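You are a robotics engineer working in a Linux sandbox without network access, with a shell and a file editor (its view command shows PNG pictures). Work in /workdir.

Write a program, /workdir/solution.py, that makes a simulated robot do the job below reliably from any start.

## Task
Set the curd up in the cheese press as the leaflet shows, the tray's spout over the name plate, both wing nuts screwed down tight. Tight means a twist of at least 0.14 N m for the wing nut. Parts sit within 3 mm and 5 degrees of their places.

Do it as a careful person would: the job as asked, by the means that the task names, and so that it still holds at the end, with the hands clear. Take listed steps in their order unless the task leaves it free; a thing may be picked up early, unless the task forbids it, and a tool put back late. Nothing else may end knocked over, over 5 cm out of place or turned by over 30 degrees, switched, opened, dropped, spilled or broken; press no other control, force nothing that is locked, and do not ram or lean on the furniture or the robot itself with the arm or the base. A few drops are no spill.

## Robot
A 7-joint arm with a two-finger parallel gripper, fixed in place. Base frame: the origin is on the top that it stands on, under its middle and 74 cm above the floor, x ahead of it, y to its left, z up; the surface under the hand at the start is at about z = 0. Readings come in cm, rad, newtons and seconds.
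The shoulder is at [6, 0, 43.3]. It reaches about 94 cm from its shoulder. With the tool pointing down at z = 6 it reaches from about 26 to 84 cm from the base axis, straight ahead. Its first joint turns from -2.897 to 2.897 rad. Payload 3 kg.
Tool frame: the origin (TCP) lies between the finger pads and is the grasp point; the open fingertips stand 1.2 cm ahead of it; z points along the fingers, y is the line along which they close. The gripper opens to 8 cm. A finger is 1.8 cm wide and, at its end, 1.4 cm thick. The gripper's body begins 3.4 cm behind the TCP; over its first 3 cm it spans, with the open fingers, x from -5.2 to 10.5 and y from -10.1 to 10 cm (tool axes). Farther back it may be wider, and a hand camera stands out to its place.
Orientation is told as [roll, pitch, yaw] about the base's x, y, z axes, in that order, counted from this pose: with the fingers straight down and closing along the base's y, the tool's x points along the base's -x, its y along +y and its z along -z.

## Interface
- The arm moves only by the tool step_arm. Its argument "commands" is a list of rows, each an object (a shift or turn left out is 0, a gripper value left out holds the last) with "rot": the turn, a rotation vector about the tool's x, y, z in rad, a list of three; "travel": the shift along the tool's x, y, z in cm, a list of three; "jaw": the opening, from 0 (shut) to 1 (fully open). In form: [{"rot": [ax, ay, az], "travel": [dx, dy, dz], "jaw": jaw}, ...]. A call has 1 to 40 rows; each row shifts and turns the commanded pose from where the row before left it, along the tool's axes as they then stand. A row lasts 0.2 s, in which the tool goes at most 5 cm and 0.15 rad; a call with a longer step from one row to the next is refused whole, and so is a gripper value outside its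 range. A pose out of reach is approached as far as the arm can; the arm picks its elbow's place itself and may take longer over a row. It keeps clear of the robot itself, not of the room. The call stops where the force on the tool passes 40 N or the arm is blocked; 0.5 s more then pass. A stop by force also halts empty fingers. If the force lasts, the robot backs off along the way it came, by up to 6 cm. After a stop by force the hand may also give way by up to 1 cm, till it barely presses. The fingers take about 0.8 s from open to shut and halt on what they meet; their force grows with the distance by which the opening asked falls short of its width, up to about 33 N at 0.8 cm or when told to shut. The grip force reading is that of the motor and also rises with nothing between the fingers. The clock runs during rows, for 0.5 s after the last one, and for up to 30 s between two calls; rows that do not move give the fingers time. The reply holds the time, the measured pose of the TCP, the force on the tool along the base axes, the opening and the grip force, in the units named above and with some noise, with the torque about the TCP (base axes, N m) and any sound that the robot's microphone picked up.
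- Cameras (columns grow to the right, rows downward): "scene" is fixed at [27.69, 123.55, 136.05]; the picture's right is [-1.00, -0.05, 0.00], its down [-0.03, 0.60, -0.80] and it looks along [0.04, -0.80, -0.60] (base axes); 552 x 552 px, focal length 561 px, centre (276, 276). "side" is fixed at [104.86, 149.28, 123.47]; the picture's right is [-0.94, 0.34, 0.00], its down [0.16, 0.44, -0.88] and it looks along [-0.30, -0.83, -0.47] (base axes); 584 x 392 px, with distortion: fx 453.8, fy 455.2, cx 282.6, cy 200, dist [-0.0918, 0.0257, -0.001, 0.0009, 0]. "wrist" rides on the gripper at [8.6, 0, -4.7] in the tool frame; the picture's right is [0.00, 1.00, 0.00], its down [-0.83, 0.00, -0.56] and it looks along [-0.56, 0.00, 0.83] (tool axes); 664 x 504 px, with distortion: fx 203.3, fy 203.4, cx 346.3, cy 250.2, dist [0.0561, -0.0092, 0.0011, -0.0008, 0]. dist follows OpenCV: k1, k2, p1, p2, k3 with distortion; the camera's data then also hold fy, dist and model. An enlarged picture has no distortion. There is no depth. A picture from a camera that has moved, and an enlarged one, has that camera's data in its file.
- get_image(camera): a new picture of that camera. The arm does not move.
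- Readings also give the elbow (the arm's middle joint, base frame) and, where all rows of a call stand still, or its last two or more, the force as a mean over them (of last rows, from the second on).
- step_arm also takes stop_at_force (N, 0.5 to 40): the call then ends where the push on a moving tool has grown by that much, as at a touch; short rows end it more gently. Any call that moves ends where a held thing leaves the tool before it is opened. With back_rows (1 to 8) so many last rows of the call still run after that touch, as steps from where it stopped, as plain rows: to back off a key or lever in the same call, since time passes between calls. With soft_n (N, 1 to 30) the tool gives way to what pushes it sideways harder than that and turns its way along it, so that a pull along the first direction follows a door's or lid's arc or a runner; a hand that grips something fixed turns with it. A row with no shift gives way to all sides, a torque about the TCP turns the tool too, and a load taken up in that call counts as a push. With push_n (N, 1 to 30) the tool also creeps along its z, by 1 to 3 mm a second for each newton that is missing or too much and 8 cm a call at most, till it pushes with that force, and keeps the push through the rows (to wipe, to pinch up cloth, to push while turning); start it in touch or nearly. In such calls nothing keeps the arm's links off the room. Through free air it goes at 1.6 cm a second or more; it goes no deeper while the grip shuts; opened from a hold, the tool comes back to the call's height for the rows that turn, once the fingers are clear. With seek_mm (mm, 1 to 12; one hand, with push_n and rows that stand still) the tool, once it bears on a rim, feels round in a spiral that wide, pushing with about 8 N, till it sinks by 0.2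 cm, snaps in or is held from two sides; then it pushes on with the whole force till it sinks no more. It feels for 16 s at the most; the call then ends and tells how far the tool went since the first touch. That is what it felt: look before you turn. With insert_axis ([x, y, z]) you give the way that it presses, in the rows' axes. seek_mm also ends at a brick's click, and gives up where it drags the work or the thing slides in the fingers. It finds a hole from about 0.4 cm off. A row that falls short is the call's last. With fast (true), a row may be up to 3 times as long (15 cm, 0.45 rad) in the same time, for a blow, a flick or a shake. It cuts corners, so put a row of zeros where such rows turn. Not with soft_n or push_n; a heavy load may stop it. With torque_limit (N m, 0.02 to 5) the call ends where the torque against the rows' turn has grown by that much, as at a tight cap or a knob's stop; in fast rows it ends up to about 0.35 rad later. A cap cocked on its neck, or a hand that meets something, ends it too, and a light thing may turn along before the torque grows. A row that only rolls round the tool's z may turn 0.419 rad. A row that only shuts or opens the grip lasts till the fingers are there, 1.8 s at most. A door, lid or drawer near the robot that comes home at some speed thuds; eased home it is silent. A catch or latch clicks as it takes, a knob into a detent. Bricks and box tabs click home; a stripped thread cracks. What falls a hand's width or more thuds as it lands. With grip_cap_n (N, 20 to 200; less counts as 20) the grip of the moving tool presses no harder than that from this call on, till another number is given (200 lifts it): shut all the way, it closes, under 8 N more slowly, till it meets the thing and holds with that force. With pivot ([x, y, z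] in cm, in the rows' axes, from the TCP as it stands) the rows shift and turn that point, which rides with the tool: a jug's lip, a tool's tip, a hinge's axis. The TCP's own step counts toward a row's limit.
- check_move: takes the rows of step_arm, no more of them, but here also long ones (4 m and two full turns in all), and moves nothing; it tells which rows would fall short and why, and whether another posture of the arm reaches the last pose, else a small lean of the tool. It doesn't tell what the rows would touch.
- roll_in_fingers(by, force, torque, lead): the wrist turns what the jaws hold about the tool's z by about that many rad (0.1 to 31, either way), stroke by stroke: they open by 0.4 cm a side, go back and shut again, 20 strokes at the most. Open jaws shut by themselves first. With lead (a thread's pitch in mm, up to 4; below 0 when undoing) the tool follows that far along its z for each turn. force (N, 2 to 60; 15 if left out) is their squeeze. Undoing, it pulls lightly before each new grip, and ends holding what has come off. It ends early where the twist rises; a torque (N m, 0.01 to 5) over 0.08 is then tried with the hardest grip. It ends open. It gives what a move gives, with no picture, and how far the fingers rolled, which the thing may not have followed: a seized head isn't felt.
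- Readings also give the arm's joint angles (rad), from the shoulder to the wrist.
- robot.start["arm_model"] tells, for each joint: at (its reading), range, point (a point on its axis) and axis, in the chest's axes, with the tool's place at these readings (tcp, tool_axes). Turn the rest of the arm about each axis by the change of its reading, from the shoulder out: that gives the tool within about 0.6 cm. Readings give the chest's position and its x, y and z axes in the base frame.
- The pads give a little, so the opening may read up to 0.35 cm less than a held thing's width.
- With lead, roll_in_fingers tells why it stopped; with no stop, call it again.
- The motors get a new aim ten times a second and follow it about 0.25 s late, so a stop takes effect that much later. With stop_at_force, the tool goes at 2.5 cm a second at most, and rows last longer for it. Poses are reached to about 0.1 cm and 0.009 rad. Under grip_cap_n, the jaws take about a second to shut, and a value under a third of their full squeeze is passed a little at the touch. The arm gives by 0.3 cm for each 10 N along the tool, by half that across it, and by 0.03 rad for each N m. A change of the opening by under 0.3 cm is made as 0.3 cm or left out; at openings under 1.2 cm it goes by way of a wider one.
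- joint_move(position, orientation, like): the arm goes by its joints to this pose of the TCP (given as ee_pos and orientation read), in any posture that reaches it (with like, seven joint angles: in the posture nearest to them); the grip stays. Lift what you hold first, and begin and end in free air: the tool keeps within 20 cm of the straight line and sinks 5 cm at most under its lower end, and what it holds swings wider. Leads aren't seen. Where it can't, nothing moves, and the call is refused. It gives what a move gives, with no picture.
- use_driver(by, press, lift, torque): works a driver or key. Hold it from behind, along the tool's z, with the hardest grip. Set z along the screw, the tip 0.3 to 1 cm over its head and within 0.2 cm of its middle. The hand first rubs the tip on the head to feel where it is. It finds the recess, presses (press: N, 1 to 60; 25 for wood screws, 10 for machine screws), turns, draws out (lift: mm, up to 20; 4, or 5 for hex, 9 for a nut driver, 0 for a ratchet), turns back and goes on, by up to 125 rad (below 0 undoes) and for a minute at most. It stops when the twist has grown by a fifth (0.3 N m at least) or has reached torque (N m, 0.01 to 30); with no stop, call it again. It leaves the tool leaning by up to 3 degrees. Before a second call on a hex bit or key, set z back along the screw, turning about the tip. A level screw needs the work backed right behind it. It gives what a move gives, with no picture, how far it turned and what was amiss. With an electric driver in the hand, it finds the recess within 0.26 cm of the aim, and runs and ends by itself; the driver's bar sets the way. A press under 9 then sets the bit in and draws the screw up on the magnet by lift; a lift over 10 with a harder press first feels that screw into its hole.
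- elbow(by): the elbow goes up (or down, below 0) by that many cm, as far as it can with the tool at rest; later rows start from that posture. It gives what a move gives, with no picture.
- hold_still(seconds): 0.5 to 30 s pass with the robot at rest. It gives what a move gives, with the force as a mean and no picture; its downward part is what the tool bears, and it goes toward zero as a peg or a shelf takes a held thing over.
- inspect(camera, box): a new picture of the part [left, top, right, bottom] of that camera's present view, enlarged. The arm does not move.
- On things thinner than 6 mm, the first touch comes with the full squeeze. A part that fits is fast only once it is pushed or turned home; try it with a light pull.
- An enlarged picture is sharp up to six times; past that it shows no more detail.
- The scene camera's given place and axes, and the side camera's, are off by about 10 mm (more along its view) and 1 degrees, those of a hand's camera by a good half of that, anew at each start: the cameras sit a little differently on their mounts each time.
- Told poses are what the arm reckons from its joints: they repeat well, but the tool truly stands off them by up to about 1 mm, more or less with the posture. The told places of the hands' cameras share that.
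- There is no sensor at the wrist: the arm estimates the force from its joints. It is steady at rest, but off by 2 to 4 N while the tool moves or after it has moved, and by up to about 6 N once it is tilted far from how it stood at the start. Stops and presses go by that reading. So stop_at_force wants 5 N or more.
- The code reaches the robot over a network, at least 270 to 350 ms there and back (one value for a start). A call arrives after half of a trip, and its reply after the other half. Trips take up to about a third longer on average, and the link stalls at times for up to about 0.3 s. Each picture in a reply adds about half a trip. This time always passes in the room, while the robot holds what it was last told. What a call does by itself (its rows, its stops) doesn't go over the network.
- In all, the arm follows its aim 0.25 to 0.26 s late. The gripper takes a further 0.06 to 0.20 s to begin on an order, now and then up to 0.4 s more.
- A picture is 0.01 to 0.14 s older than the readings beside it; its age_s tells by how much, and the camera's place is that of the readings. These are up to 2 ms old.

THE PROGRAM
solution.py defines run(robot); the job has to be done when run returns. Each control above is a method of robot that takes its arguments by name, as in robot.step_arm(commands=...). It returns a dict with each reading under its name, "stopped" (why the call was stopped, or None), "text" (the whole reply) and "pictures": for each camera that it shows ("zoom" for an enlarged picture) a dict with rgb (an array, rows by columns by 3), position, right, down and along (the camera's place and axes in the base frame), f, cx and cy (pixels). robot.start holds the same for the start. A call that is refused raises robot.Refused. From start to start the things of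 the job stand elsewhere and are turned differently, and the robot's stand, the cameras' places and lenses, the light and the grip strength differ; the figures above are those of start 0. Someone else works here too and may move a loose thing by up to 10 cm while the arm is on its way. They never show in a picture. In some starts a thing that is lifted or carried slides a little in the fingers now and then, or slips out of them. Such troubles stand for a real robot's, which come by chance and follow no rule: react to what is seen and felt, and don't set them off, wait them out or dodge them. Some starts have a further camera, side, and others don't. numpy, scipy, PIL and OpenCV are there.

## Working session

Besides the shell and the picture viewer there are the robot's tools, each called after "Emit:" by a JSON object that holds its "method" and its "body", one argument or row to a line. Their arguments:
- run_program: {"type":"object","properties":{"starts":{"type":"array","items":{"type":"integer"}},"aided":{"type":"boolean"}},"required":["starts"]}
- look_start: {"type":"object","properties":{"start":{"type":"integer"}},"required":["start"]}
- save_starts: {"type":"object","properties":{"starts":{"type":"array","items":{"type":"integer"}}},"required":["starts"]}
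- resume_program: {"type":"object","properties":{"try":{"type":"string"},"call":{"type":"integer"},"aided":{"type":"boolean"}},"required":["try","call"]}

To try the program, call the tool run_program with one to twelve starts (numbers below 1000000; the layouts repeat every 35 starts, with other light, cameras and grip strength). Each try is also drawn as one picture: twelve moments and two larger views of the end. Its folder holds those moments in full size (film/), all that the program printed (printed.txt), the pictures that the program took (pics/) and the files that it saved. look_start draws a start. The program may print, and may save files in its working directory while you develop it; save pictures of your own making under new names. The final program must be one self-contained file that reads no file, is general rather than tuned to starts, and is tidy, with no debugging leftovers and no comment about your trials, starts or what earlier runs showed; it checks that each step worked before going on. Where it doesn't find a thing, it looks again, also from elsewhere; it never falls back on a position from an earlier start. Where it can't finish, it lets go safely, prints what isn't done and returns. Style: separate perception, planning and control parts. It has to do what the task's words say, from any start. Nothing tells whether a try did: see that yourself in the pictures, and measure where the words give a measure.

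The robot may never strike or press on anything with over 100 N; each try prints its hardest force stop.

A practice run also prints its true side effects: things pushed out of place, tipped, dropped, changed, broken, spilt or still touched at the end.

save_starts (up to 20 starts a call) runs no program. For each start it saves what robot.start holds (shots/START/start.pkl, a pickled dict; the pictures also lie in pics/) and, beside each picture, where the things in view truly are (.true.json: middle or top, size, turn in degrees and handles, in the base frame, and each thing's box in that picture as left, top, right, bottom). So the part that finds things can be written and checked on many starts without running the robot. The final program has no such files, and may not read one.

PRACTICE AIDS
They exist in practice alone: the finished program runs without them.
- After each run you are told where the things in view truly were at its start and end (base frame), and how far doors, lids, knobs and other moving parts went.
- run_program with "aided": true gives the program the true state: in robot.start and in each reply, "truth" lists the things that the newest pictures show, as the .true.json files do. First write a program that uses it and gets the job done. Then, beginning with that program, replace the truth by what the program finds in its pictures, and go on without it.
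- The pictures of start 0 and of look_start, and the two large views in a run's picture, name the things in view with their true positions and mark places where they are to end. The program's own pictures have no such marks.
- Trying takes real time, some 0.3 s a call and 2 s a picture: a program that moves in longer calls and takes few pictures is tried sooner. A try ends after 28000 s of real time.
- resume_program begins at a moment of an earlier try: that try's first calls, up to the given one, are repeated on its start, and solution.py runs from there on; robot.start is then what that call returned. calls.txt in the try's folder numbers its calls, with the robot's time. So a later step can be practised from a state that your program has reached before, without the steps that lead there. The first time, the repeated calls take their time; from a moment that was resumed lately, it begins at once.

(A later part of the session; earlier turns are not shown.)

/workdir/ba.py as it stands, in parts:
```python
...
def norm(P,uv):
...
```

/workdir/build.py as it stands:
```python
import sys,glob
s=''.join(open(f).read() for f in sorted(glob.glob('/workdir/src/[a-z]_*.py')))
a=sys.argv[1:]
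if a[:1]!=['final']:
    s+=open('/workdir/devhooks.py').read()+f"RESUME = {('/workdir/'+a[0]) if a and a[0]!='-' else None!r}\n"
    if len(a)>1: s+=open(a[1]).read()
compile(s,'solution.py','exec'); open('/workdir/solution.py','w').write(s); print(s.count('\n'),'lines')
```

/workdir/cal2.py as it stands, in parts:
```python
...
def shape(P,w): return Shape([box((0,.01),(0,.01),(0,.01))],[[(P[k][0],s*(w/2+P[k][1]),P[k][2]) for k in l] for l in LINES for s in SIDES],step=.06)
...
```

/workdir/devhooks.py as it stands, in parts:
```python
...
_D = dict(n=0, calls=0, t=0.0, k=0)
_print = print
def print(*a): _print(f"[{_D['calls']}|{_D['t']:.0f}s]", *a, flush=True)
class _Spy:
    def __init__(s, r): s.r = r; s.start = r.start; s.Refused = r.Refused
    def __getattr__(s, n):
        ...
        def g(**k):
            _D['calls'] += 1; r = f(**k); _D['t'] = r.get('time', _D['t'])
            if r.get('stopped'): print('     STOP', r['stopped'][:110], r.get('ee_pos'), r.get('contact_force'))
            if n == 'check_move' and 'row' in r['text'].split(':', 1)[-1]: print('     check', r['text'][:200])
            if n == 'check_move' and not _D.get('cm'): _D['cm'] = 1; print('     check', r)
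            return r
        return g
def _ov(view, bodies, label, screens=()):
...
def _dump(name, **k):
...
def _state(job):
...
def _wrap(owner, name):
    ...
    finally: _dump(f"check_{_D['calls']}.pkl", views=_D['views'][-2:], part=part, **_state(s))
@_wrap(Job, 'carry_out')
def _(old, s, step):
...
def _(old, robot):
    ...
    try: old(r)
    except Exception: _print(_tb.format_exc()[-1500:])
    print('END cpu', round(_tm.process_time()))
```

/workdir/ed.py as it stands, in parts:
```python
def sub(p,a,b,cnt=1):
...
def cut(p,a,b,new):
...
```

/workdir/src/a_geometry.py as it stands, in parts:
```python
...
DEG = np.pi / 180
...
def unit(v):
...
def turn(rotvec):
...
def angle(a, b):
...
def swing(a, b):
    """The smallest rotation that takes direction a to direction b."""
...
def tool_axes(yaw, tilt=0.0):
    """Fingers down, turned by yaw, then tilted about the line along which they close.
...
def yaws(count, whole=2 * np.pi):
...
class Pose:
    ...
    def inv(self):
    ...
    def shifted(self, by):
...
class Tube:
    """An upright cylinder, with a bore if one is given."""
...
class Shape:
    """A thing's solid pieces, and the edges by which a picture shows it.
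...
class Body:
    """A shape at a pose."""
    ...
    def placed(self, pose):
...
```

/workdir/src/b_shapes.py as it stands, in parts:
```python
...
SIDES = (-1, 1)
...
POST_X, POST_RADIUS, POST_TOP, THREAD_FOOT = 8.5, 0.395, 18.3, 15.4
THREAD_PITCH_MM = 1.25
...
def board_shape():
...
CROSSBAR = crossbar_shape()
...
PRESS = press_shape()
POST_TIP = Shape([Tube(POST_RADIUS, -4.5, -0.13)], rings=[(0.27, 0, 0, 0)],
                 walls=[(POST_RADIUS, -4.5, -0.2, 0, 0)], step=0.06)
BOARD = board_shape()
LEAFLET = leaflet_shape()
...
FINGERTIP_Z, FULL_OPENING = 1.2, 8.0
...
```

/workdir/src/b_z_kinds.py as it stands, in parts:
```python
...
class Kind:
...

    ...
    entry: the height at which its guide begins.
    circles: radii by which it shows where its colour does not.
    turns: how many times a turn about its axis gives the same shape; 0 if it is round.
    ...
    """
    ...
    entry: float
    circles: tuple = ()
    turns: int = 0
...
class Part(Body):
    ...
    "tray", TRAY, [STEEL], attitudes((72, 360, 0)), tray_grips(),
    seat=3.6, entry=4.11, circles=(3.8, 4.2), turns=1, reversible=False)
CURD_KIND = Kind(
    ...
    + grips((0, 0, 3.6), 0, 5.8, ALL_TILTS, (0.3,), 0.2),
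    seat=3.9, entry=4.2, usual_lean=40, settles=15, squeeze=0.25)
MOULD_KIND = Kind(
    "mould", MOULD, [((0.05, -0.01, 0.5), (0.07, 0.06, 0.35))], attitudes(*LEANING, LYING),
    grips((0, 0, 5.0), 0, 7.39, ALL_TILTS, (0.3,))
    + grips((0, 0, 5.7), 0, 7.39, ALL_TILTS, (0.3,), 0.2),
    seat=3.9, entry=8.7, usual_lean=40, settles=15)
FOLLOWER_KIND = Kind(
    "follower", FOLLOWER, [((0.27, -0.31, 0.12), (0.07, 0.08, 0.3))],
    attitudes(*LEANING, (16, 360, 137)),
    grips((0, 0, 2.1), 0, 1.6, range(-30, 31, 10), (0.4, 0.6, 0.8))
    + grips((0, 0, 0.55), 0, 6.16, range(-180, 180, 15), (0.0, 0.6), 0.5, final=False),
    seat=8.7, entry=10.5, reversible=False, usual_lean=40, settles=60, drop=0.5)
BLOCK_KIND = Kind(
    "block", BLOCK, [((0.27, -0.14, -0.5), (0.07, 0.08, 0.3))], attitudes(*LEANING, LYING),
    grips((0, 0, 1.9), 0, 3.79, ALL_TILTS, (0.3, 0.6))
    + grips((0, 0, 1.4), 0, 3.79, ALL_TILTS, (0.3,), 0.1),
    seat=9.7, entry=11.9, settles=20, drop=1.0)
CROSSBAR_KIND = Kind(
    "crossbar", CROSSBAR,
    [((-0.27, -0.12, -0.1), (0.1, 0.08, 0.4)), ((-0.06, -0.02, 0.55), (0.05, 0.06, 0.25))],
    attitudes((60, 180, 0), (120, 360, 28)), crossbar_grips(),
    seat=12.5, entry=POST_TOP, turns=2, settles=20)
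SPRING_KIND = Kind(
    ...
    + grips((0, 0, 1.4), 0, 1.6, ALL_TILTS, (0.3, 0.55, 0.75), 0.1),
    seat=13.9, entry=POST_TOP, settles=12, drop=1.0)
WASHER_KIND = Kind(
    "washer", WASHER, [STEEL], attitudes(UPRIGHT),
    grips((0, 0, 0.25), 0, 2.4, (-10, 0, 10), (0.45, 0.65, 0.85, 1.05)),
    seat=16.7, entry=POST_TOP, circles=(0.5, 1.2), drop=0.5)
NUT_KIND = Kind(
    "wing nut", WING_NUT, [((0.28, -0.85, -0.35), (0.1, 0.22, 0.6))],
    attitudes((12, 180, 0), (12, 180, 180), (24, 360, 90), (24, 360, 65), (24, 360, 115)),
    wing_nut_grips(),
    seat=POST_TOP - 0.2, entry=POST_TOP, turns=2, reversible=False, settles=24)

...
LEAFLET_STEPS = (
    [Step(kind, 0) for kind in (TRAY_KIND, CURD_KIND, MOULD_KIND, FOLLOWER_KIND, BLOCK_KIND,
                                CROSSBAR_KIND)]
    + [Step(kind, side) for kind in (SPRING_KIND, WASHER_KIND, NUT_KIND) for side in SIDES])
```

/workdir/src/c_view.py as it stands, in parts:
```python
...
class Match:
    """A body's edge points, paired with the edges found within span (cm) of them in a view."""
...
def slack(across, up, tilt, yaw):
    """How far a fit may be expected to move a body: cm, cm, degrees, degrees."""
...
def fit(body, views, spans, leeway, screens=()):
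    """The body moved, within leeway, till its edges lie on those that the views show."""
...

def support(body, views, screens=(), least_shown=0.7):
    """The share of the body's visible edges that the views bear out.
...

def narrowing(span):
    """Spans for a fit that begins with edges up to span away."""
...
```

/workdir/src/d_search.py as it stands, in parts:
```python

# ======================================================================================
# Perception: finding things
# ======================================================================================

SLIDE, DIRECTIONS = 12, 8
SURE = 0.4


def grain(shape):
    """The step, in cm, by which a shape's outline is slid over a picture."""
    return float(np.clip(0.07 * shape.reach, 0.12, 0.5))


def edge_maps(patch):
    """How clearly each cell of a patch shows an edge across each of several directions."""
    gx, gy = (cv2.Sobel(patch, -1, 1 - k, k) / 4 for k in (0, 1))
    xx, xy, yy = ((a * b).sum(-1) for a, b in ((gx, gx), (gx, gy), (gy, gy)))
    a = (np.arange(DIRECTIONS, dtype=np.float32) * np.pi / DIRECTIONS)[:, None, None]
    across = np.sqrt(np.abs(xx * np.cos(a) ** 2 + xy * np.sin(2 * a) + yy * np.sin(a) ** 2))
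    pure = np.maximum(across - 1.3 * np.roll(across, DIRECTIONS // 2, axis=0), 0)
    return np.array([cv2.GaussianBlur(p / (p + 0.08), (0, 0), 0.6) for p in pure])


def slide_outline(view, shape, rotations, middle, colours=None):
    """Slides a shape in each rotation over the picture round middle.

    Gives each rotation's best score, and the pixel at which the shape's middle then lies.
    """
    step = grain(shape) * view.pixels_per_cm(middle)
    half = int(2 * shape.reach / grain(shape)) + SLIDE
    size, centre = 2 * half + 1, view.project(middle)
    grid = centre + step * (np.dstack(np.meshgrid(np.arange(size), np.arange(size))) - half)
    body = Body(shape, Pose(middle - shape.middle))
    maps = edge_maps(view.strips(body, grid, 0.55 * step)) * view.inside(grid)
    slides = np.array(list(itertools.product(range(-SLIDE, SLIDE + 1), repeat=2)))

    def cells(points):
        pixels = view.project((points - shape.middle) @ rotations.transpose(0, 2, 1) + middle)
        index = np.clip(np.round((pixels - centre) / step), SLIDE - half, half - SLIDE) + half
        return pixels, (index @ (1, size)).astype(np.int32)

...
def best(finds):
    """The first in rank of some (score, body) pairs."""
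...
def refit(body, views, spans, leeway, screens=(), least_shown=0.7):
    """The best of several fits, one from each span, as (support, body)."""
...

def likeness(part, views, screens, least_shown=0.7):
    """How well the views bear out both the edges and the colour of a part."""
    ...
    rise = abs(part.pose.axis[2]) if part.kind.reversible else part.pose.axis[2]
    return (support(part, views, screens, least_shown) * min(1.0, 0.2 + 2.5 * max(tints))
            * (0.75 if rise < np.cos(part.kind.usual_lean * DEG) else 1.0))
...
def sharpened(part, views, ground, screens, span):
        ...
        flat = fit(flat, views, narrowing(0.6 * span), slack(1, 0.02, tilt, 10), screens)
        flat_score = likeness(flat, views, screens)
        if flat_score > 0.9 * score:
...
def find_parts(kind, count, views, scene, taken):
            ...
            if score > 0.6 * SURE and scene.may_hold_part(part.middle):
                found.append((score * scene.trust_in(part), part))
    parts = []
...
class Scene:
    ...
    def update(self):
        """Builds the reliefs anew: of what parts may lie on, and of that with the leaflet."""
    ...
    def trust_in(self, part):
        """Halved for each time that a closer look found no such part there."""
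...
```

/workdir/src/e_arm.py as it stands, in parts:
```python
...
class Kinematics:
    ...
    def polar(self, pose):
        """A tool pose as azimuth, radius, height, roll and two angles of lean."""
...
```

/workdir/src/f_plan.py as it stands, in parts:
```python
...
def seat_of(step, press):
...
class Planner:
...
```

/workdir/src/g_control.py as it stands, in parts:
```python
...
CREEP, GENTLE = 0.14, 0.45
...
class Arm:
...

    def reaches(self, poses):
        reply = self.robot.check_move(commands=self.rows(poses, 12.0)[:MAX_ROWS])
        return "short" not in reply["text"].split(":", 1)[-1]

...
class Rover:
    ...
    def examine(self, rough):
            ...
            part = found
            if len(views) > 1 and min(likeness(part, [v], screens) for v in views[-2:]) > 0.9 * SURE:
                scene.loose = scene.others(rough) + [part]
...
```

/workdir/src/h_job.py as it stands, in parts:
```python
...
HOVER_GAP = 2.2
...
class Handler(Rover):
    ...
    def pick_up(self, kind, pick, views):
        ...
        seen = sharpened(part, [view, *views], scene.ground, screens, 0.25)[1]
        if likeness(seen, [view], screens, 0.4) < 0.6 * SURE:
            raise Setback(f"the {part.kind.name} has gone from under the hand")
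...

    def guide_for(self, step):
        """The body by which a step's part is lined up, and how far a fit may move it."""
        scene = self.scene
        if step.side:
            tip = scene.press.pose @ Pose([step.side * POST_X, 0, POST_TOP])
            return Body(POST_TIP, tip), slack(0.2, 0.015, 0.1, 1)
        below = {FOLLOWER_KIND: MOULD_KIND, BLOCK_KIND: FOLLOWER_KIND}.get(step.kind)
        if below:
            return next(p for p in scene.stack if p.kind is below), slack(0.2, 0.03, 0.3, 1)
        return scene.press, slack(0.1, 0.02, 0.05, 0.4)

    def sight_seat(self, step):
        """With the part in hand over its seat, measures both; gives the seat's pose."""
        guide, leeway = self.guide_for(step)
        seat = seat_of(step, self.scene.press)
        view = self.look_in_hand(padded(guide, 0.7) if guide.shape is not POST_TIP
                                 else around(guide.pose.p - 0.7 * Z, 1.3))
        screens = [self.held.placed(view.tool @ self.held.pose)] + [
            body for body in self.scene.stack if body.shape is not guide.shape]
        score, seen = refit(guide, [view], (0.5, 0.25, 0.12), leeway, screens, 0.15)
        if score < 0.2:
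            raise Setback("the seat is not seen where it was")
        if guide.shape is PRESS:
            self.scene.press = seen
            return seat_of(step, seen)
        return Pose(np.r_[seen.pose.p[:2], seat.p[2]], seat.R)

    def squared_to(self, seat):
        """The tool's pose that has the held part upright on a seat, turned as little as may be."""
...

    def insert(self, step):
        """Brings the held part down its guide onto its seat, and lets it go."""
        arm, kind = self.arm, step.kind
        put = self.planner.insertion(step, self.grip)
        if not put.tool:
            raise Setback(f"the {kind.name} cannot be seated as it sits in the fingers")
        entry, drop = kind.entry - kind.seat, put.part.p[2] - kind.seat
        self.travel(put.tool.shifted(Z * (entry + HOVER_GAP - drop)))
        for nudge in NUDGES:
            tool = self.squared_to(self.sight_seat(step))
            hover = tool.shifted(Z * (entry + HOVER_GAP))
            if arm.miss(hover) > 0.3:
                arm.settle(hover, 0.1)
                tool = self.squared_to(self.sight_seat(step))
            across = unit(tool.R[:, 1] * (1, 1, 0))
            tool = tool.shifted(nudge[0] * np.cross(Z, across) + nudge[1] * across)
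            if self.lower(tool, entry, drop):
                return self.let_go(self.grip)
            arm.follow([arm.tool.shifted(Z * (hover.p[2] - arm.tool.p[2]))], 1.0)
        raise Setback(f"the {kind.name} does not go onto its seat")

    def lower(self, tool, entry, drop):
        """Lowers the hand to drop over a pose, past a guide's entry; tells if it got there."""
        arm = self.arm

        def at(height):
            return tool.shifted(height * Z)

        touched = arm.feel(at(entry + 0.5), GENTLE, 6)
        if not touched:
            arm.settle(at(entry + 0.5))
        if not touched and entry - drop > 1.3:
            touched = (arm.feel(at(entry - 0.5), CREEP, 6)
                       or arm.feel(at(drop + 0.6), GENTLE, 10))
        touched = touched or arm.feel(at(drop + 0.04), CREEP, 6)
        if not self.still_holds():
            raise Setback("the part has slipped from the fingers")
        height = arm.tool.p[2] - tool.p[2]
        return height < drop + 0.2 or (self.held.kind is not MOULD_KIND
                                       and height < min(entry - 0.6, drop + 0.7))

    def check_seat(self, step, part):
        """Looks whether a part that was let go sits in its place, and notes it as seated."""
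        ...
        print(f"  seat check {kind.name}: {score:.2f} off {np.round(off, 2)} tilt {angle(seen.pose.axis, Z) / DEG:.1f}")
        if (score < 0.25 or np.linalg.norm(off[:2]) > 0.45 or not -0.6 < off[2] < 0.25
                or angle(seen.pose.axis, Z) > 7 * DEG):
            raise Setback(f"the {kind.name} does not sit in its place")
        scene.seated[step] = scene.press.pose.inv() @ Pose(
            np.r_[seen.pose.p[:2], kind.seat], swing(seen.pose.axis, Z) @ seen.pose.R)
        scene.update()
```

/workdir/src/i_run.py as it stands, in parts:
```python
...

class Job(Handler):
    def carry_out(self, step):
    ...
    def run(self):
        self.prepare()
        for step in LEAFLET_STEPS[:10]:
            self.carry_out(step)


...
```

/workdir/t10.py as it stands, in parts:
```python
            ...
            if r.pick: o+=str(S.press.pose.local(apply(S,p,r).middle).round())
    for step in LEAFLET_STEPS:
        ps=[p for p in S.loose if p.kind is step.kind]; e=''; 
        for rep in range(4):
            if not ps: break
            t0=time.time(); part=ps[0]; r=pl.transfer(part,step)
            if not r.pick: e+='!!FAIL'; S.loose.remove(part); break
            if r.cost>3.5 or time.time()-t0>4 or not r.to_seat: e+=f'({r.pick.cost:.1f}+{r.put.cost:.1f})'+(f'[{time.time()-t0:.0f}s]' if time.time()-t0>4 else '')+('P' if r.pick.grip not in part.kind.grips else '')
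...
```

View /tmp/a.png

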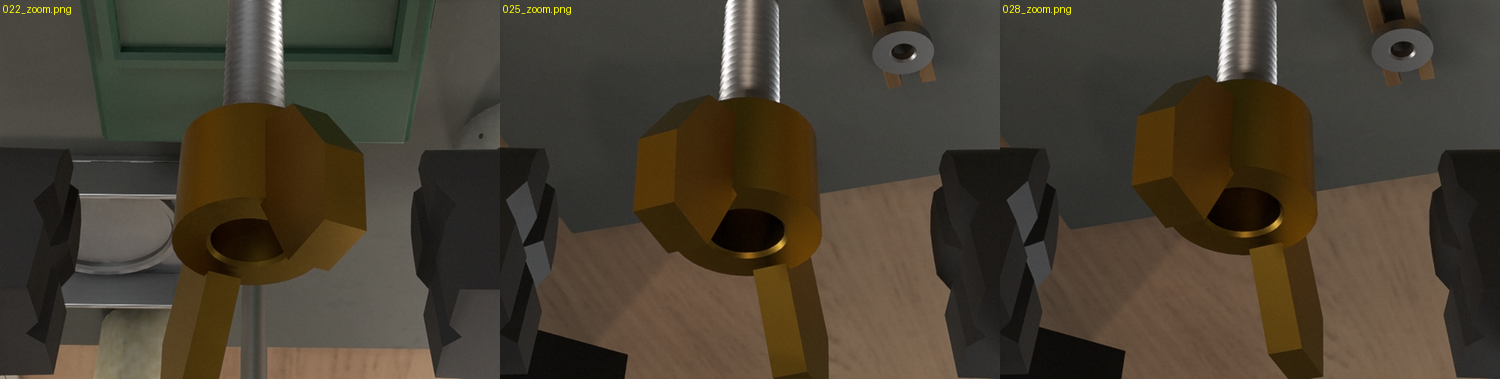

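```bash
cd /workdir && cat > e1.py <<'E'
from ed import *
K='b_z_kinds.py'
sub(K,'seat=3.6, entry=4.11, circles','seat=3.7, entry=4.11, proud=0.35, circles')
sub(K,'seat=3.9, entry=4.2, usual_lean=40, settles=15, squeeze=0.25','seat=4.1, entry=4.4, proud=0.4, usual_lean=40, settles=15, squeeze=0.5')
sub(K,'seat=3.9, entry=8.7,','seat=4.1, entry=8.9, proud=0.2,')
sub(K,'seat=8.7, entry=10.5','seat=8.9, entry=10.7')
sub(K,'seat=9.7, entry=11.9','seat=9.9, entry=12.1')
sub(K,'seat=12.5','seat=12.7'); sub(K,'seat=13.9','seat=14.1'); sub(K,'seat=16.7','seat=16.9')
sub(K,'seat=POST_TOP - 0.2, entry=POST_TOP,','seat=POST_TOP - 0.2, entry=POST_TOP, proud=0.45,')
sub(K,'''    circles: radii''','''    proud: how far over its seat a touch may stop it, once it is in its guide.
    circles: radii''')
sub(K,'''    circles: tuple = ()''','''    proud: float = 0.6
    circles: tuple = ()''')
sub('b_shapes.py','''BOARD = board_shape()''','''POST_PAIR = Shape([Tube(POST_RADIUS, -9, -0.13, at=(s * POST_X, 0)) for s in SIDES],
                  rings=[(0.27, 0, s * POST_X, 0) for s in SIDES],
                  walls=[(POST_RADIUS, -9, -0.2, s * POST_X, 0) for s in SIDES], step=0.1)
BOARD = board_shape()''')
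cut('c_view.py','def support(','def narrowing','''def support(body, views, screens=(), least_shown=0.7, give=0.0):
    """The share of the body's visible edges that the views bear out.

    It counts against the body if less than least_shown of its edges are visible at all.
    With give, the body may first slide about that far to suit each view.
    """
    bodies = [fit(body, [view], narrowing(give), slack(give, 0.01, 0.1, 0.3), screens)
              if give else body for view in views]
    matches = [Match(view, body, 0.08, screens) for view, body in zip(views, bodies)]
    found = sum((m.trust * np.exp(-0.5 * (m.offset / (0.5 * m.span)) ** 2)).sum() for m in matches)
    return found / max(sum(len(m.trust) for m in matches),
                       least_shown * np.mean([m.facing for m in matches]), 10)


''')
D='d_search.py'
sub(D,'def likeness(part, views, screens, least_shown=0.7):','def likeness(part, views, screens, least_shown=0.7, give=0.0):')
sub(D,'support(part, views, screens, least_shown) *','support(part, views, screens, least_shown, give) *')
sub(D,'flat_score = likeness(flat, views, screens)','flat_score = likeness(flat, views, screens, give=0.15 * (len(views) > 1))')
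sub(D,'''                found.append((score * scene.trust_in(part), part))''','''                piled = any(np.linalg.norm((part.middle - body.middle)[:2]) < 0.5 * body.shape.reach
                            for body in taken if body.shape is not CROSSBAR)
                found.append((score * scene.trust_in(part) * (0.5 if piled else 1), part))''')
G='g_control.py'
sub(G,'return "short" not in reply["text"].split(":", 1)[-1]','return "fall short" not in reply["text"]')
sub(G,'''            if len(views) > 1 and min(likeness(part, [v], screens) for v in views[-2:]) > 0.9 * SURE:''','''            if len(views) > 1 and all(likeness(part, [view], screens, give=0.15) > 0.9 * SURE
                                      for view in views[-2:]):''')
sub(G,'''    def reaches(self, poses):''','''    def roll(self, by, pace, jaws=None, **options):
        """Rolls about the tool's z by so many rad a row, first setting the jaws if told to."""
        count = int(np.ceil(abs(by) / pace))
        first = [] if jaws is None else [{"jaw": jaws / FULL_OPENING}]
        return self.send(first + [{"rot": [0, 0, by / max(count, 1)]}] * count + [{}], **options)

    def reaches(self, poses):''')
H='h_job.py'
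sub(H,'''        if likeness(seen, [view], screens, 0.4) < 0.6 * SURE:''','''        seen = fit(seen, [view], narrowing(0.2), slack(0.2, 0.01, 0.1, 1), screens)
        if likeness(seen, [view], screens, 0.4) < 0.6 * SURE:''')
cut(H,'    def guide_for','    def squared_to','''    def guide_for(self, step):
        """The body by which a step's part is lined up, and how far a fit may move it."""
        scene = self.scene
        top = scene.press.pose @ Pose([step.side * POST_X, 0, POST_TOP])
        if step.side or step.kind is CROSSBAR_KIND:
            return Body(POST_TIP if step.side else POST_PAIR, top), slack(0.2, 0.015, 0.1, 1)
        below = {FOLLOWER_KIND: MOULD_KIND, BLOCK_KIND: FOLLOWER_KIND}.get(step.kind)
        if below:
            return next(p for p in scene.stack if p.kind is below), slack(0.2, 0.03, 0.3, 1)
        return scene.press, slack(0.1, 0.02, 0.05, 0.4)

    def sight_seat(self, step):
        """With the part in hand over its seat, measures both; gives the seat's pose."""
        guide, leeway = self.guide_for(step)
        seat = seat_of(step, self.scene.press)
        view = self.look_in_hand(padded(guide, 0.7) if guide.shape is not POST_TIP
                                 else around(guide.pose.p - 0.7 * Z, 1.3))
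        screens = [self.held.placed(view.tool @ self.held.pose)] + [
            body for body in self.scene.stack if body.shape is not guide.shape]
        score, seen = refit(guide, [view], (0.5, 0.25, 0.12), leeway, screens, 0.15)
        if score < 0.2:
            raise Setback("the seat is not seen where it was")
        if guide.shape is PRESS:
            self.scene.press = seen
        return Pose(np.r_[seen.pose.p[:2], seat.p[2]],
                    seen.pose.R if guide.shape in (PRESS, POST_PAIR) else seat.R)

''')
cut(H,'    def insert(self','    def check_seat','''    def insert(self, step):
        """Brings the held part down its guide onto its seat, and lets it go."""
        arm, kind = self.arm, step.kind
        put = self.planner.insertion(step, self.grip)
        if not put.tool:
            raise Setback(f"the {kind.name} cannot be seated as it sits in the fingers")
        entry, drop = kind.entry - kind.seat, put.part.p[2] - seat_of(step, self.scene.press).p[2]
        to_lookout = Z * (entry + HOVER_GAP)
        if kind is CROSSBAR_KIND:
            to_lookout = to_lookout - 5.0 * self.scene.press.pose.R[:, 1]
        self.travel(put.tool.shifted(to_lookout - drop * Z))
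        for nudge in NUDGES:
            tool = self.squared_to(self.sight_seat(step))
            if arm.miss(tool.shifted(to_lookout)) > 0.35:
                arm.settle(tool.shifted(to_lookout), 0.1)
                tool = self.squared_to(self.sight_seat(step))
            across = unit(tool.R[:, 1] * (1, 1, 0))
            aim = tool.shifted(nudge[0] * np.cross(Z, across) + nudge[1] * across)
            arm.settle(aim.shifted(Z * to_lookout[2]), 0.5)
            if self.lower(aim, entry, drop) and (kind is not NUT_KIND or self.start_thread(step)):
                return self.let_go(self.grip)
            arm.follow([arm.tool.shifted(Z * (tool.p[2] + to_lookout[2] - arm.tool.p[2]))], 1.0)
            arm.settle(tool.shifted(to_lookout), 0.3)
        raise Setback(f"the {kind.name} does not go onto its seat")

    def lower(self, tool, entry, drop):
        """Lowers the hand to drop over a pose, past a guide's entry; tells if it got there."""
        arm, enough = self.arm, drop + self.held.kind.proud

        def height():
            return arm.tool.p[2] - tool.p[2]

        def sink(goal, step, force):
            while height() > enough or goal < drop:
                before = height()
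                if not arm.feel(arm.tool.shifted((goal - before) * Z), step, force):
                    break
                if height() > before - 0.08 or height() < enough:
                    return False
            return True

        if not arm.feel(tool.shifted((entry + 0.6) * Z), GENTLE, 6):
            arm.settle(tool.shifted((entry + 0.6) * Z))
            legs = [(entry - 0.5, CREEP, 6), (drop + 0.6, GENTLE, 10)] * (entry - drop > 1.3)
            all(sink(*leg) for leg in legs + [(drop - 0.08, CREEP, 6)])
        if not self.still_holds():
            raise Setback("the part has slipped from the fingers")
        return height() < enough

    def start_thread(self, step):
        """Turns the held nut on the post's tip, and tells whether a light pull finds it fast."""
        arm = self.arm
        nut = Pose((arm.tool @ self.held.pose).p)
        arm.follow([nut @ Pose(R=turn(-Z * a * DEG)) @ nut.inv() @ arm.tool for a in range(8, 65, 8)],
                   push_n=5, torque_limit=0.4)
        seated = arm.tool
        fast = arm.feel(seated.shifted(0.6 * Z), CREEP, 6)
        return bool(fast) and self.still_holds()

''')
sub(H,'''        if (score < 0.25 or np.linalg.norm(off[:2]) > 0.45 or not -0.6 < off[2] < 0.25
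                or angle(seen.pose.axis, Z) > 7 * DEG):''','''        if (score < 0.25 or np.linalg.norm(off[:2]) > 0.45 or abs(off[2]) > 0.5
                or angle(seen.pose.axis, Z) > (10 if step.side else 4) * DEG):''')
sub(H,'''            np.r_[seen.pose.p[:2], kind.seat], swing(seen.pose.axis, Z) @ seen.pose.R)
        scene.update()''','''            np.r_[seen.pose.p[:2], kind.seat], swing(seen.pose.axis, Z) @ seen.pose.R)
        scene.update()
''')
open('src/h_screw.py','w').write('''

# ======================================================================================
# Control: screwing the wing nuts down
# ======================================================================================

STROKE, WING_LAG = 210 * DEG, 40 * DEG
ROUND_HUB, CLEAR_OF_WINGS, OVER_NUT = 1.95, 5.2, 1.85
WASHER_TOP = WASHER_KIND.seat + 0.5
TIGHT = 0.2


def heading(R):
    return np.arctan2(R[1, 0], R[0, 0])


class Screwer(Handler):
    """Turns a nut half a turn a stroke: the pads stand loosely round its hub and push its wings."""

    def nut_on(self, step):
        return Part(NUT_KIND, self.scene.press.pose @ self.scene.seated[step])

    def note_nut(self, step, pose):
        self.scene.seated[step] = self.scene.press.pose.inv() @ pose

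    def stroke_pose(self, nut, left):
        """The tool on a nut, with so much of the stroke still before it."""
        kinematics = self.kinematics
        yaw = (kinematics.polar(nut.pose)[0] - (kinematics.low[6] + kinematics.high[6]) / 2
               - STROKE / 2 + left)
        return Pose(nut.pose.p + OVER_NUT * Z, tool_axes(yaw))

    def stroke_left(self, nut):
        return (heading(self.arm.tool.R) - heading(self.stroke_pose(nut, 0).R) + 1) % (2 * np.pi) - 1

    def measure_nut(self, step):
        """With the open fingers round a nut, looks at it from both ends of a stroke."""
        arm, nut, views = self.arm, self.nut_on(step), []
        for left in sorted((0.0, STROKE), key=lambda left: abs(left - self.stroke_left(nut))):
            arm.roll(self.stroke_left(nut) - left, 0.41, CLEAR_OF_WINGS)
            views.append(self.look(padded(nut, 0.9)))
        score, seen = best(refit(nut.turned(R), views, (0.4,), slack(0.3, 0.3, 0.3, 15), (), 0.4)
                           for R in yaws(8, np.pi))
        if score < 0.3:
            raise Setback("the wing nut is not seen on its post")
        self.note_nut(step, Pose(seen.pose.p, turn(Z * heading(seen.pose.R))))

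    def reach_round_nut(self, step):
        nut = self.nut_on(step)
        tool = self.stroke_pose(nut, 0.0)
        self.arm.set_jaws(CLEAR_OF_WINGS)
        self.travel(tool.shifted(3 * Z))
        if self.arm.feel(tool, GENTLE, 7):
            raise Setback("the fingers met something beside the wing nut")
        self.measure_nut(step)

    def stroke(self, step, pace, limit):
        """One stroke; gives the twist at its end and whether the limit ended it."""
        arm, nut = self.arm, self.nut_on(step)
        wings = heading(nut.pose.R) - heading(self.stroke_pose(nut, 0).R)
        left = min((wings - WING_LAG - 0.2) % np.pi + WING_LAG + 0.2, STROKE)
        arm.roll(self.stroke_left(nut) - left, 0.41, CLEAR_OF_WINGS)
        arm.settle(self.stroke_pose(nut, left), 0.09)
        stopped = arm.roll(left, pace, ROUND_HUB, torque_limit=limit)
        loaded = arm.torque[2]
        turned = (wings - self.stroke_left(nut) - WING_LAG + 0.5) % np.pi - 0.5 * bool(stopped)
        arm.set_jaws(CLEAR_OF_WINGS)
        turned = max(0.0, left - self.stroke_left(nut) - WING_LAG + max(0, (wings - left + 1) % np.pi - 1))
        self.note_nut(step, Pose(nut.pose.p - Z * turned / (2 * np.pi) * THREAD_PITCH_MM / 10,
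                                 turn(-Z * turned) @ nut.pose.R))
        return loaded - arm.torque[2], bool(stopped)

    def leave_nut(self):
        self.arm.set_jaws(CLEAR_OF_WINGS)
        self.arm.follow([self.arm.tool.shifted(4 * Z)], 1.5)
        self.scene.update()

    def run_down(self, step):
        """Spins a nut down till it is about to bear on its washer."""
        self.reach_round_nut(step)
        for count in range(1, 30):
            if self.scene.seated[step].p[2] < WASHER_TOP + 0.1 or self.stroke(step, 0.41, 0.3)[1]:
                break
            if count % 6 == 0:
                self.measure_nut(step)
        self.leave_nut()

    def tighten(self, steps):
        """Turns the nuts by turns, so that the crossbar stays level, till both are tight."""
        tight = set()
        for _ in range(14):
            for step in [s for s in steps if s not in tight]:
                self.reach_round_nut(step)
                for _ in range(4):
                    twist, stopped = self.stroke(step, 0.12, TIGHT)
                    if stopped and twist > 0.16:
                        tight.add(step)
                        break
                self.measure_nut(step)
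                self.leave_nut()
''')
sub('h_screw.py','''        turned = (wings - self.stroke_left(nut) - WING_LAG + 0.5) % np.pi - 0.5 * bool(stopped)
''','')
sub('i_run.py','class Job(Handler):','class Job(Screwer):')
sub('i_run.py','''        for step in LEAFLET_STEPS[:10]:
            self.carry_out(step)
''','''        for step in LEAFLET_STEPS:
            self.carry_out(step)
        for step in LEAFLET_STEPS[-2:]:
            self.run_down(step)
        self.tighten(LEAFLET_STEPS[-2:])
''')
V='/workdir/devhooks.py'
sub(V,'''def print(*a): _print(f"[{_D['calls']}|{_D['t']:.0f}s]", *a, flush=True)''','''def print(*a):
    with open('log.txt', 'a') as f: _print(f"[{_D['calls']}|{_D['t']:.0f}]", *a, file=f)''')
sub(V,'''print('     STOP', r['stopped'][:110], r.get('ee_pos'), r.get('contact_force'))''','''print('     STOP', r['stopped'].split(';')[0].replace('stopped in ', '').replace('the force on the tool changed by as much as was asked', 'F')[:90], r.get('ee_pos'), r.get('contact_force'))
            if 'gripper_force' in r: _D['gf'] = r['gripper_force']
            if r.get('sound') or r.get('sounds') or 'heard' in r.get('text', ''): print('     SOUND', [l for l in r['text'].split('\\n') if 'sound' in l or 'heard' in l])''')
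sub(V,'''            if n == 'check_move' and 'row' in r['text'].split(':', 1)[-1]: print('     check', r['text'][:200])
            if n == 'check_move' and not _D.get('cm'): _D['cm'] = 1; print('     check', r)
''','''            if n == 'check_move' and 'short' in r['text']: print('     check', r['text'][:200])
''')
sub(V,'''    except Exception: _print(_tb.format_exc()[-1500:])
    print('END cpu', round(_tm.process_time()))''','''    except Exception as e: print(_tb.format_exc()[-1200:]); _print(repr(e))
    print('END cpu', round(_tm.process_time()))''')
sub(V,'''@_wrap(Job, 'carry_out')''','''@_wrap(Screwer, 'start_thread')
def _(old, s, step):
    z = s.arm.tool.p[2]; r = old(s, step); print('  thread', r, round(s.arm.tool.p[2] - z, 2), s.arm.force, s.arm.torque); return r
@_wrap(Screwer, 'measure_nut')
def _(old, s, step):
    a = s.nut_on(step)
    try: old(s, step)
    finally: _dump(f"nut_{_D['calls']}.pkl", views=_D['views'][-2:], part=a, **_state(s))
    b = s.nut_on(step); print(f"  nut {step.side} z {b.pose.p[2]:.2f} d {b.pose.p - a.pose.p} dyaw {((heading(b.pose.R) - heading(a.pose.R)) / DEG + 90) % 180 - 90:.0f} sup {support(b, _D['views'][-2:], (), .4):.2f} q {s.arm.joints}"); _ov(_D['views'][-1], [b], 'nut')
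@_wrap(Screwer, 'stroke')
def _(old, s, step, pace, limit):
    r = old(s, step, pace, limit); print(f"   stroke {step.side} z {s.nut_on(step).pose.p[2]:.2f} twist {r[0]:.2f} {r[1]} left {s.stroke_left(s.nut_on(step)) / DEG:.0f} {_D.get('loaded')}"); return r
@_wrap(Arm, 'roll')
def _(old, s, *a, **k):
    r = old(s, *a, **k); _D['loaded'] = f"T {s.torque[2]} F {s.force} w {s.width} gf {_D['gf']}"; return r
@_wrap(Screwer, 'run_down')
def _(old, s, step):
    _dump(f"state_{_D['calls']}.pkl", **_state(s)); print('RUNDOWN', step.side); old(s, step)
@_wrap(Screwer, 'tighten')
def _(old, s, steps):
    _dump(f"state_{_D['calls']}.pkl", **_state(s)); print('TIGHTEN'); old(s, steps)
@_wrap(Job, 'carry_out')''')
open('x_curd.py','w').write('''
@_wrap(Arm, 'set_jaws')
def _(old, s, w):
    if abs(w - 5.3) < 0.01:
        w = (5.4, 5.15, 0)[int(abs(s.robot.start['ee_pos'][0]) * 100) % 3]
        for t in (5.7, 5.55, 5.4, 5.15):
            if t > w: old(s, t); print('   curd ask', t, s.width, _D['gf']); old(s, 6.4)
        old(s, w); print('   curd FINAL ask', w, s.width, _D['gf'])
    else: old(s, w)
''')
E
python3 e1.py && python3 build.py - x_curd.py && python3 -c "
import pickle
for s in range(12):
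    st=pickle.load(open(f'shots/{s}/start.pkl','rb')); print(s,int(abs(st['ee_pos'][0])*100)%3,end='; ')
print(st['arm_model']['range'])"
```

```text
2526 lines
0 0; 1 0; 2 1; 3 0; 4 0; 5 2; 6 0; 7 1; 8 0; 9 2; 10 2; 11 0; [[-2.86234, 2.86234], [-1.72788, 1.72788], [-2.86234, 2.86234], [0.10472, 3.03687], [-2.86234, 2.86234], [-0.57596, 3.12414], [-3.64774, 2.07694]]
```

Emit:
{"method": "run_program", "body": {
  "starts": [0,2,3,5,7,9]
}}

```text
start 0: the program ran to its end; ended at 89 s after 42 calls; force stops 0; side effects: cp tray is still touched; picture: runs/011_start0/film.png
truly, at the start (base frame, cm): whey tray middle [68.8, 11.1, 2.3], turned -135.0 degrees; drained curd middle [76.2, 19.4, 3.6], turned -150.0 degrees; cheese mould middle [50.8, 20.9, 4.5], turned 159.0 degrees; follower disc middle [58.8, 37.9, 2.5], turned -91.0 degrees; pressure block middle [59.8, -13.0, 1.4], turned -163.0 degrees; press crossbar middle [37.5, 12.7, 1.9], turned -82.0 degrees; press spring middle [43.4, -12.7, 2.6], turned -99.0 degrees; thick washer middle [38.5, -11.0, 2.3], turned -135.0 degrees; press spring middle [44.0, -22.1, 2.6], turned -79.0 degrees; thick washer middle [33.6, -15.9, 2.3], turned -135.0 degrees; wing nut middle [22.3, -17.3, 2.1], turned 25.0 degrees; wing nut middle [25.5, -10.6, 2.3], turned -135.0 degrees; cheese press bed middle [49.9, 1.8, 9.7], turned -135.0 degrees; grey dairy board middle [48.4, 3.2, 1.3], turned -135.0 degrees; yellow t-shirt middle [57.5, -28.5, 3.2], its own corners (two of the hem, then the upper outer ends) [[53.0, -24.4, 0.2], [57.2, -27.8, 0.1], [52.8, -38.0, 0.1], [59.4, -19.4, 0.1]], the middle of its top edge [62.7, -35.0, 0.3], 19% lying open; cheese press leaflet middle [86.8, 2.8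, 13.3], turned -135.0 degrees
truly, at the end (base frame, cm): whey tray middle [49.0, 2.6, 6.0], turned -135.0 degrees; drained curd middle [76.2, 19.4, 3.6], turned -150.0 degrees; cheese mould middle [50.8, 20.9, 4.5], turned 159.0 degrees; follower disc middle [58.8, 37.9, 2.5], turned -91.0 degrees; pressure block middle [59.8, -13.0, 1.4], turned -163.0 degrees; press crossbar middle [37.5, 12.7, 1.9], turned -82.0 degrees; thick washer middle [33.6, -15.9, 2.3], turned -135.0 degrees; wing nut middle [22.6, -17.2, 2.0], turned 25.0 degrees; wing nut middle [25.5, -10.6, 2.3], turned -135.0 degrees; cheese press bed middle [49.9, 1.8, 9.7], turned -135.0 degrees; grey dairy board middle [48.4, 3.2, 1.3], turned -135.0 degrees; yellow t-shirt middle [57.5, -28.5, 3.2], its own corners (two of the hem, then the upper outer ends) [[53.0, -24.4, 0.2], [57.2, -27.8, 0.1], [52.8, -38.0, 0.1], [59.4, -19.4, 0.1]], the middle of its top edge [62.7, -35.0, 0.3], 19% lying open; cheese press leaflet middle [86.8, 2.8, 13.3], turned -135.0 degrees
TypeError("can't multiply sequence by non-int of type 'numpy.bool'")

start 2: the program ran to its end; ended at 91 s after 41 calls; force stops 0; side effects: cp tray is still touched; picture: runs/011_start2/film.png
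truly, at the start (base frame, cm): whey tray middle [68.8, 11.1, 2.3], turned -135.0 degrees; drained curd middle [71.2, 25.4, 3.6], turned -125.0 degrees; cheese mould middle [57.8, 18.0, 4.5], turned -24.0 degrees; follower disc middle [50.7, 33.7, 1.6], turned -121.0 degrees; pressure block middle [46.2, -26.6, 1.8], turned 58.0 degrees; press crossbar middle [36.6, 12.7, 1.9], turned 25.0 degrees; press spring middle [48.5, -12.7, 2.6], turned 145.0 degrees; thick washer middle [38.5, -11.0, 2.3], turned -135.0 degrees; press spring middle [58.5, -2.2, 2.6], turned 144.0 degrees; thick washer middle [33.6, -15.9, 2.3], turned -135.0 degrees; wing nut middle [27.8, -11.8, 2.1], turned 32.0 degrees; wing nut middle [21.1, -16.8, 2.1], turned -127.0 degrees; cheese press bed middle [49.9, 1.8, 9.7], turned -135.0 degrees; grey dairy board middle [48.4, 3.2, 1.3], turned -135.0 degrees
truly, at the end (base frame, cm): whey tray middle [49.1, 2.6, 5.9], turned -135.0 degrees; drained curd middle [71.2, 25.4, 3.6], turned -125.0 degrees; cheese mould middle [57.8, 18.0, 4.5], turned -24.0 degrees; follower disc middle [50.7, 33.7, 1.6], turned -121.0 degrees; pressure block middle [46.2, -26.6, 1.8], turned 58.0 degrees; press crossbar middle [36.6, 12.7, 1.9], turned 25.0 degrees; press spring middle [48.5, -12.7, 2.6], turned 145.0 degrees; wing nut middle [28.1, -11.7, 2.0], turned 32.0 degrees; wing nut middle [20.5, -17.5, 1.9], turned -119.0 degrees; cheese press bed middle [49.9, 1.8, 9.7], turned -135.0 degrees; grey dairy board middle [48.4, 3.2, 1.3], turned -135.0 degrees; green pastry board middle [38.5, 4.6, -16.1], turned -135.0 degrees; cheese press leaflet middle [87.4, -2.5, 13.3], turned -135.0 degrees; yellow t-shirt middle [57.5, -28.5, 3.2], its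 own corners (two of the hem, then the upper outer ends) [[53.0, -24.4, 0.2], [57.2, -27.8, 0.1], [52.8, -38.0, 0.1], [59.4, -19.4, 0.1]], the middle of its top edge [62.7, -35.0, 0.3], 19% lying open; striped candy stick middle [29.7, 13.4, -14.8], turned -88.0 degrees; gingerbread roof middle [50.2, 33.2, -12.2], turned -135.0 degrees
TypeError("can't multiply sequence by non-int of type 'numpy.bool'")

start 3: the program ran to its end; ended at 93 s after 44 calls; force stops 0; side effects: cp tray is still touched; picture: runs/011_start3/film.png
truly, at the start (base frame, cm): whey tray middle [30.8, 66.5, 2.3], turned -90.0 degrees; drained curd middle [25.6, 77.1, 3.6], turned 42.0 degrees; cheese mould middle [6.6, 62.8, 4.5], turned 90.0 degrees; follower disc middle [3.2, 72.8, 2.2], turned 53.0 degrees; pressure block middle [35.4, 15.8, 2.6], turned -19.0 degrees; press crossbar middle [7.2, 44.5, 1.9], turned 100.0 degrees; press spring middle [35.4, 49.1, 2.6], turned -40.0 degrees; thick washer middle [25.0, 29.5, 2.3], turned -90.0 degrees; press spring middle [28.6, 31.5, 2.6], turned -147.0 degrees; thick washer middle [25.0, 22.5, 2.3], turned -90.0 degrees; wing nut middle [17.9, 61.4, 2.1], turned -147.0 degrees; wing nut middle [17.1, 21.7, 2.1], turned -166.0 degrees; cheese press bed middle [24.0, 46.5, 9.7], turned -90.0 degrees; grey dairy board middle [22.0, 46.5, 1.3], turned -90.0 degrees
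truly, at the end (base frame, cm): whey tray middle [22.8, 46.5, 5.6], turned -90.0 degrees; drained curd middle [25.6, 77.1, 3.6], turned 42.0 degrees; cheese mould middle [6.6, 62.8, 4.5], turned 90.0 degrees; follower disc middle [3.2, 72.8, 2.2], turned 53.0 degrees; pressure block middle [35.4, 15.8, 2.6], turned -18.0 degrees; press crossbar middle [7.2, 44.5, 1.9], turned 100.0 degrees; press spring middle [28.6, 31.5, 2.6], turned -147.0 degrees; wing nut middle [17.4, 21.7, 2.0], turned -166.0 degrees; cheese press bed middle [24.0, 46.5, 9.7], turned -90.0 degrees; grey dairy board middle [22.0, 46.5, 1.3], turned -90.0 degrees; green pastry board middle [14.0, 40.5, -16.1], turned -90.0 degrees; cheese press leaflet middle [50.9, 64.5, 13.3], turned -89.0 degrees; yellow t-shirt middle [50.8, 30.5, 3.2], its own corners (two of the hem, then the upper outer ends) [[44.7, 30.2, 0.2], [50.1, 30.8, 0.1], [54.2, 20.4, 0.1], [45.8, 38.3, 0.1]], the middle of its top edge [59.1, 29.6, 0.3], 19% lying open; preserving rack middle [17.5, 52.5, -37.0], turned -90.0 degrees
TypeError("can't multiply sequence by non-int of type 'numpy.bool'")

start 5: the program ran to its end; ended at 97 s after 43 calls; force stops 0; side effects: cp tray is still touched; picture: runs/011_start5/film.png
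truly, at the start (base frame, cm): whey tray middle [30.8, 66.5, 2.3], turned -90.0 degrees; drained curd middle [24.1, 76.7, 3.6], turned -76.0 degrees; cheese mould middle [16.9, 64.2, 4.5], turned -117.0 degrees; follower disc middle [5.4, 71.5, 2.7], turned -139.0 degrees; pressure block middle [42.3, 13.7, 1.4], turned 48.0 degrees; press crossbar middle [7.9, 42.4, 1.9], turned -77.0 degrees; press spring middle [34.2, 41.6, 2.6], turned 122.0 degrees; thick washer middle [25.0, 29.5, 2.3], turned -90.0 degrees; press spring middle [21.7, 30.1, 2.6], turned 84.0 degrees; thick washer middle [25.0, 22.5, 2.3], turned -90.0 degrees; wing nut middle [30.9, 21.2, 2.1], turned 169.0 degrees; wing nut middle [15.5, 20.5, 2.3], turned -90.0 degrees; cheese press bed middle [24.0, 46.5, 9.7], turned -90.0 degrees; yellow t-shirt middle [50.8, 30.5, 3.2], its own corners (two of the hem, then the upper outer ends) [[44.7, 30.2, 0.2], [50.1, 30.7, 0.1], [54.2, 20.4, 0.1], [45.8, 38.3, 0.1]], the middle of its top edge [59.1, 29.6, 0.3], 19% lying open; grey dairy board middle [22.0, 46.5, 1.3], turned -90.0 degrees; cheese press leaflet middle [50.9, 67.9, 13.3], turned -92.0 degrees
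truly, at the end (base frame, cm): whey tray middle [25.1, 46.6, 5.9], turned 90.0 degrees; drained curd middle [24.1, 76.7, 3.6], turned -76.0 degrees; cheese mould middle [16.9, 64.2, 4.5], turned -117.0 degrees; follower disc middle [5.4, 71.5, 2.7], turned -139.0 degrees; pressure block middle [42.3, 13.7, 1.4], turned 48.0 degrees; press crossbar middle [7.9, 42.4, 1.9], turned -77.0 degrees; press spring middle [34.2, 41.6, 2.6], turned 122.0 degrees; thick washer middle [25.0, 29.5, 2.3], turned -90.0 degrees; press spring middle [21.7, 30.1, 2.6], turned 84.0 degrees; thick washer middle [25.0, 22.5, 2.3], turned -90.0 degrees; wing nut middle [30.7, 21.2, 2.0], turned 169.0 degrees; wing nut middle [15.5, 20.5, 2.3], turned -90.0 degrees; cheese press bed middle [24.0, 46.5, 9.7], turned -90.0 degrees; grey dairy board middle [22.0, 46.5, 1.3], turned -90.0 degrees; cheese press leaflet middle [50.9, 67.9, 13.3], turned -92.0 degrees; yellow t-shirt middle [50.8, 30.5, 3.2], its own corners (two of the hem, then the upper outer ends) [[44.7, 30.2, 0.2], [50.1, 30.7, 0.1], [54.2, 20.4, 0.1], [45.8, 38.3, 0.1]], the middle of its top edge [59.1, 29.6, 0.3], 19% lying open
TypeError("can't multiply sequence by non-int of type 'numpy.bool'")

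start 7: the program ran to its end; ended at 100 s after 41 calls; force stops 0; side effects: cp tray is still touched; picture: runs/011_start7/film.png
truly, at the start (base frame, cm): whey tray middle [75.9, 18.2, 2.3], turned -135.0 degrees; drained curd middle [79.5, 33.3, 3.6], turned 34.0 degrees; cheese mould middle [57.2, 31.3, 4.5], turned -24.0 degrees; follower disc middle [72.1, 46.2, 1.6], turned -123.0 degrees; pressure block middle [40.8, -21.1, 2.6], turned 142.0 degrees; press crossbar middle [47.4, 18.4, 1.9], turned -135.0 degrees; press spring middle [70.6, 5.3, 2.6], turned -102.0 degrees; thick washer middle [45.6, -3.9, 2.3], turned -135.0 degrees; press spring middle [61.8, -8.5, 0.8], turned 41.0 degrees; thick washer middle [40.7, -8.8, 2.3], turned -135.0 degrees; wing nut middle [42.6, 20.1, 2.1], turned -129.0 degrees; wing nut middle [30.1, -6.3, 2.1], turned 50.0 degrees; cheese press bed middle [56.9, 8.8, 9.7], turned -135.0 degrees; grey dairy board middle [55.5, 10.3, 1.3], turned -135.0 degrees; yellow t-shirt middle [64.5, -21.5, 3.2], its own corners (two of the hem, then the upper outer ends) [[60.1, -17.3, 0.2], [64.2, -20.7, 0.1], [59.8, -30.9, 0.1], [66.5, -12.4, 0.1]], the middle of its top edge [69.8, -28.0, 0.3], 19% lying open
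truly, at the end (base frame, cm): whey tray middle [57.9, 9.8, 5.7], turned 135.0 degrees; drained curd middle [79.6, 33.3, 3.6], turned 34.0 degrees; cheese mould middle [57.2, 31.3, 4.5], turned -24.0 degrees; follower disc middle [72.1, 46.2, 1.6], turned -123.0 degrees; pressure block middle [40.8, -21.1, 2.6], turned 142.0 degrees; press crossbar middle [47.4, 18.4, 1.9], turned -135.0 degrees; press spring middle [70.6, 5.3, 2.6], turned -102.0 degrees; thick washer middle [45.6, -3.9, 2.3], turned -135.0 degrees; press spring middle [61.8, -8.5, 0.8], turned 41.0 degrees; thick washer middle [40.7, -8.8, 2.3], turned -135.0 degrees; wing nut middle [42.8, 20.3, 2.0], turned -128.0 degrees; wing nut middle [30.3, -6.1, 2.0], turned 50.0 degrees; cheese press bed middle [56.9, 8.8, 9.7], turned -135.0 degrees; grey dairy board middle [55.5, 10.3, 1.3], turned -135.0 degrees; yellow t-shirt middle [64.5, -21.5, 3.2], its own corners (two of the hem, then the upper outer ends) [[60.1, -17.3, 0.2], [64.2, -20.7, 0.1], [59.8, -30.9, 0.1], [66.5, -12.4, 0.1]], the middle of its top edge [69.8, -28.0, 0.3], 19% lying open; cheese press leaflet middle [91.0, 4.2, 13.3], turned -131.0 degrees
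TypeError("can't multiply sequence by non-int of type 'numpy.bool'")

start 9: the program ran to its end; ended at 90 s after 44 calls; force stops 0; side effects: cp tray is still touched; picture: runs/011_start9/film.png
truly, at the start (base frame, cm): whey tray middle [72.3, 14.6, 2.3], turned -135.0 degrees; drained curd middle [76.9, 29.8, 3.6], turned -148.0 degrees; cheese mould middle [58.1, 26.7, 4.5], turned 55.0 degrees; follower disc middle [61.9, 43.2, 2.2], turned 88.0 degrees; pressure block middle [46.7, -19.7, 2.6], turned -7.0 degrees; press crossbar middle [42.0, 20.9, 1.4], turned -134.0 degrees; press spring middle [46.0, -9.3, 2.6], turned -41.0 degrees; thick washer middle [42.1, -7.4, 2.3], turned -135.0 degrees; press spring middle [40.2, -4.0, 2.6], turned 176.0 degrees; thick washer middle [37.1, -12.4, 2.3], turned -135.0 degrees; wing nut middle [42.0, 14.9, 2.1], turned 44.0 degrees; wing nut middle [29.0, -7.1, 2.3], turned -135.0 degrees; grey dairy board middle [52.0, 6.7, 1.3], turned -135.0 degrees; cheese press bed middle [53.4, 5.3, 9.7], turned -135.0 degrees
truly, at the end (base frame, cm): whey tray middle [52.6, 6.1, 5.7], turned -135.0 degrees; drained curd middle [76.9, 29.8, 3.6], turned -149.0 degrees; cheese mould middle [58.1, 26.7, 4.5], turned 55.0 degrees; follower disc middle [61.9, 43.2, 2.2], turned 88.0 degrees; pressure block middle [46.7, -19.7, 2.6], turned -7.0 degrees; press crossbar middle [42.0, 20.9, 1.4], turned -134.0 degrees; wing nut middle [42.2, 15.0, 2.0], turned 44.0 degrees; wing nut middle [29.0, -7.1, 2.3], turned -135.0 degrees; cheese press bed middle [53.4, 5.3, 9.7], turned -135.0 degrees; grey dairy board middle [52.0, 6.7, 1.3], turned -135.0 degrees; yellow t-shirt middle [61.0, -25.0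, 3.2], its own corners (two of the hem, then the upper outer ends) [[56.5, -20.9, 0.2], [60.7, -24.3, 0.1], [56.3, -34.5, 0.1], [63.0, -15.9, 0.1]], the middle of its top edge [66.3, -31.5, 0.3], 19% lying open; cheese press leaflet middle [89.2, 1.8, 13.3], turned -132.0 degrees
TypeError("can't multiply sequence by non-int of type 'numpy.bool'")
```

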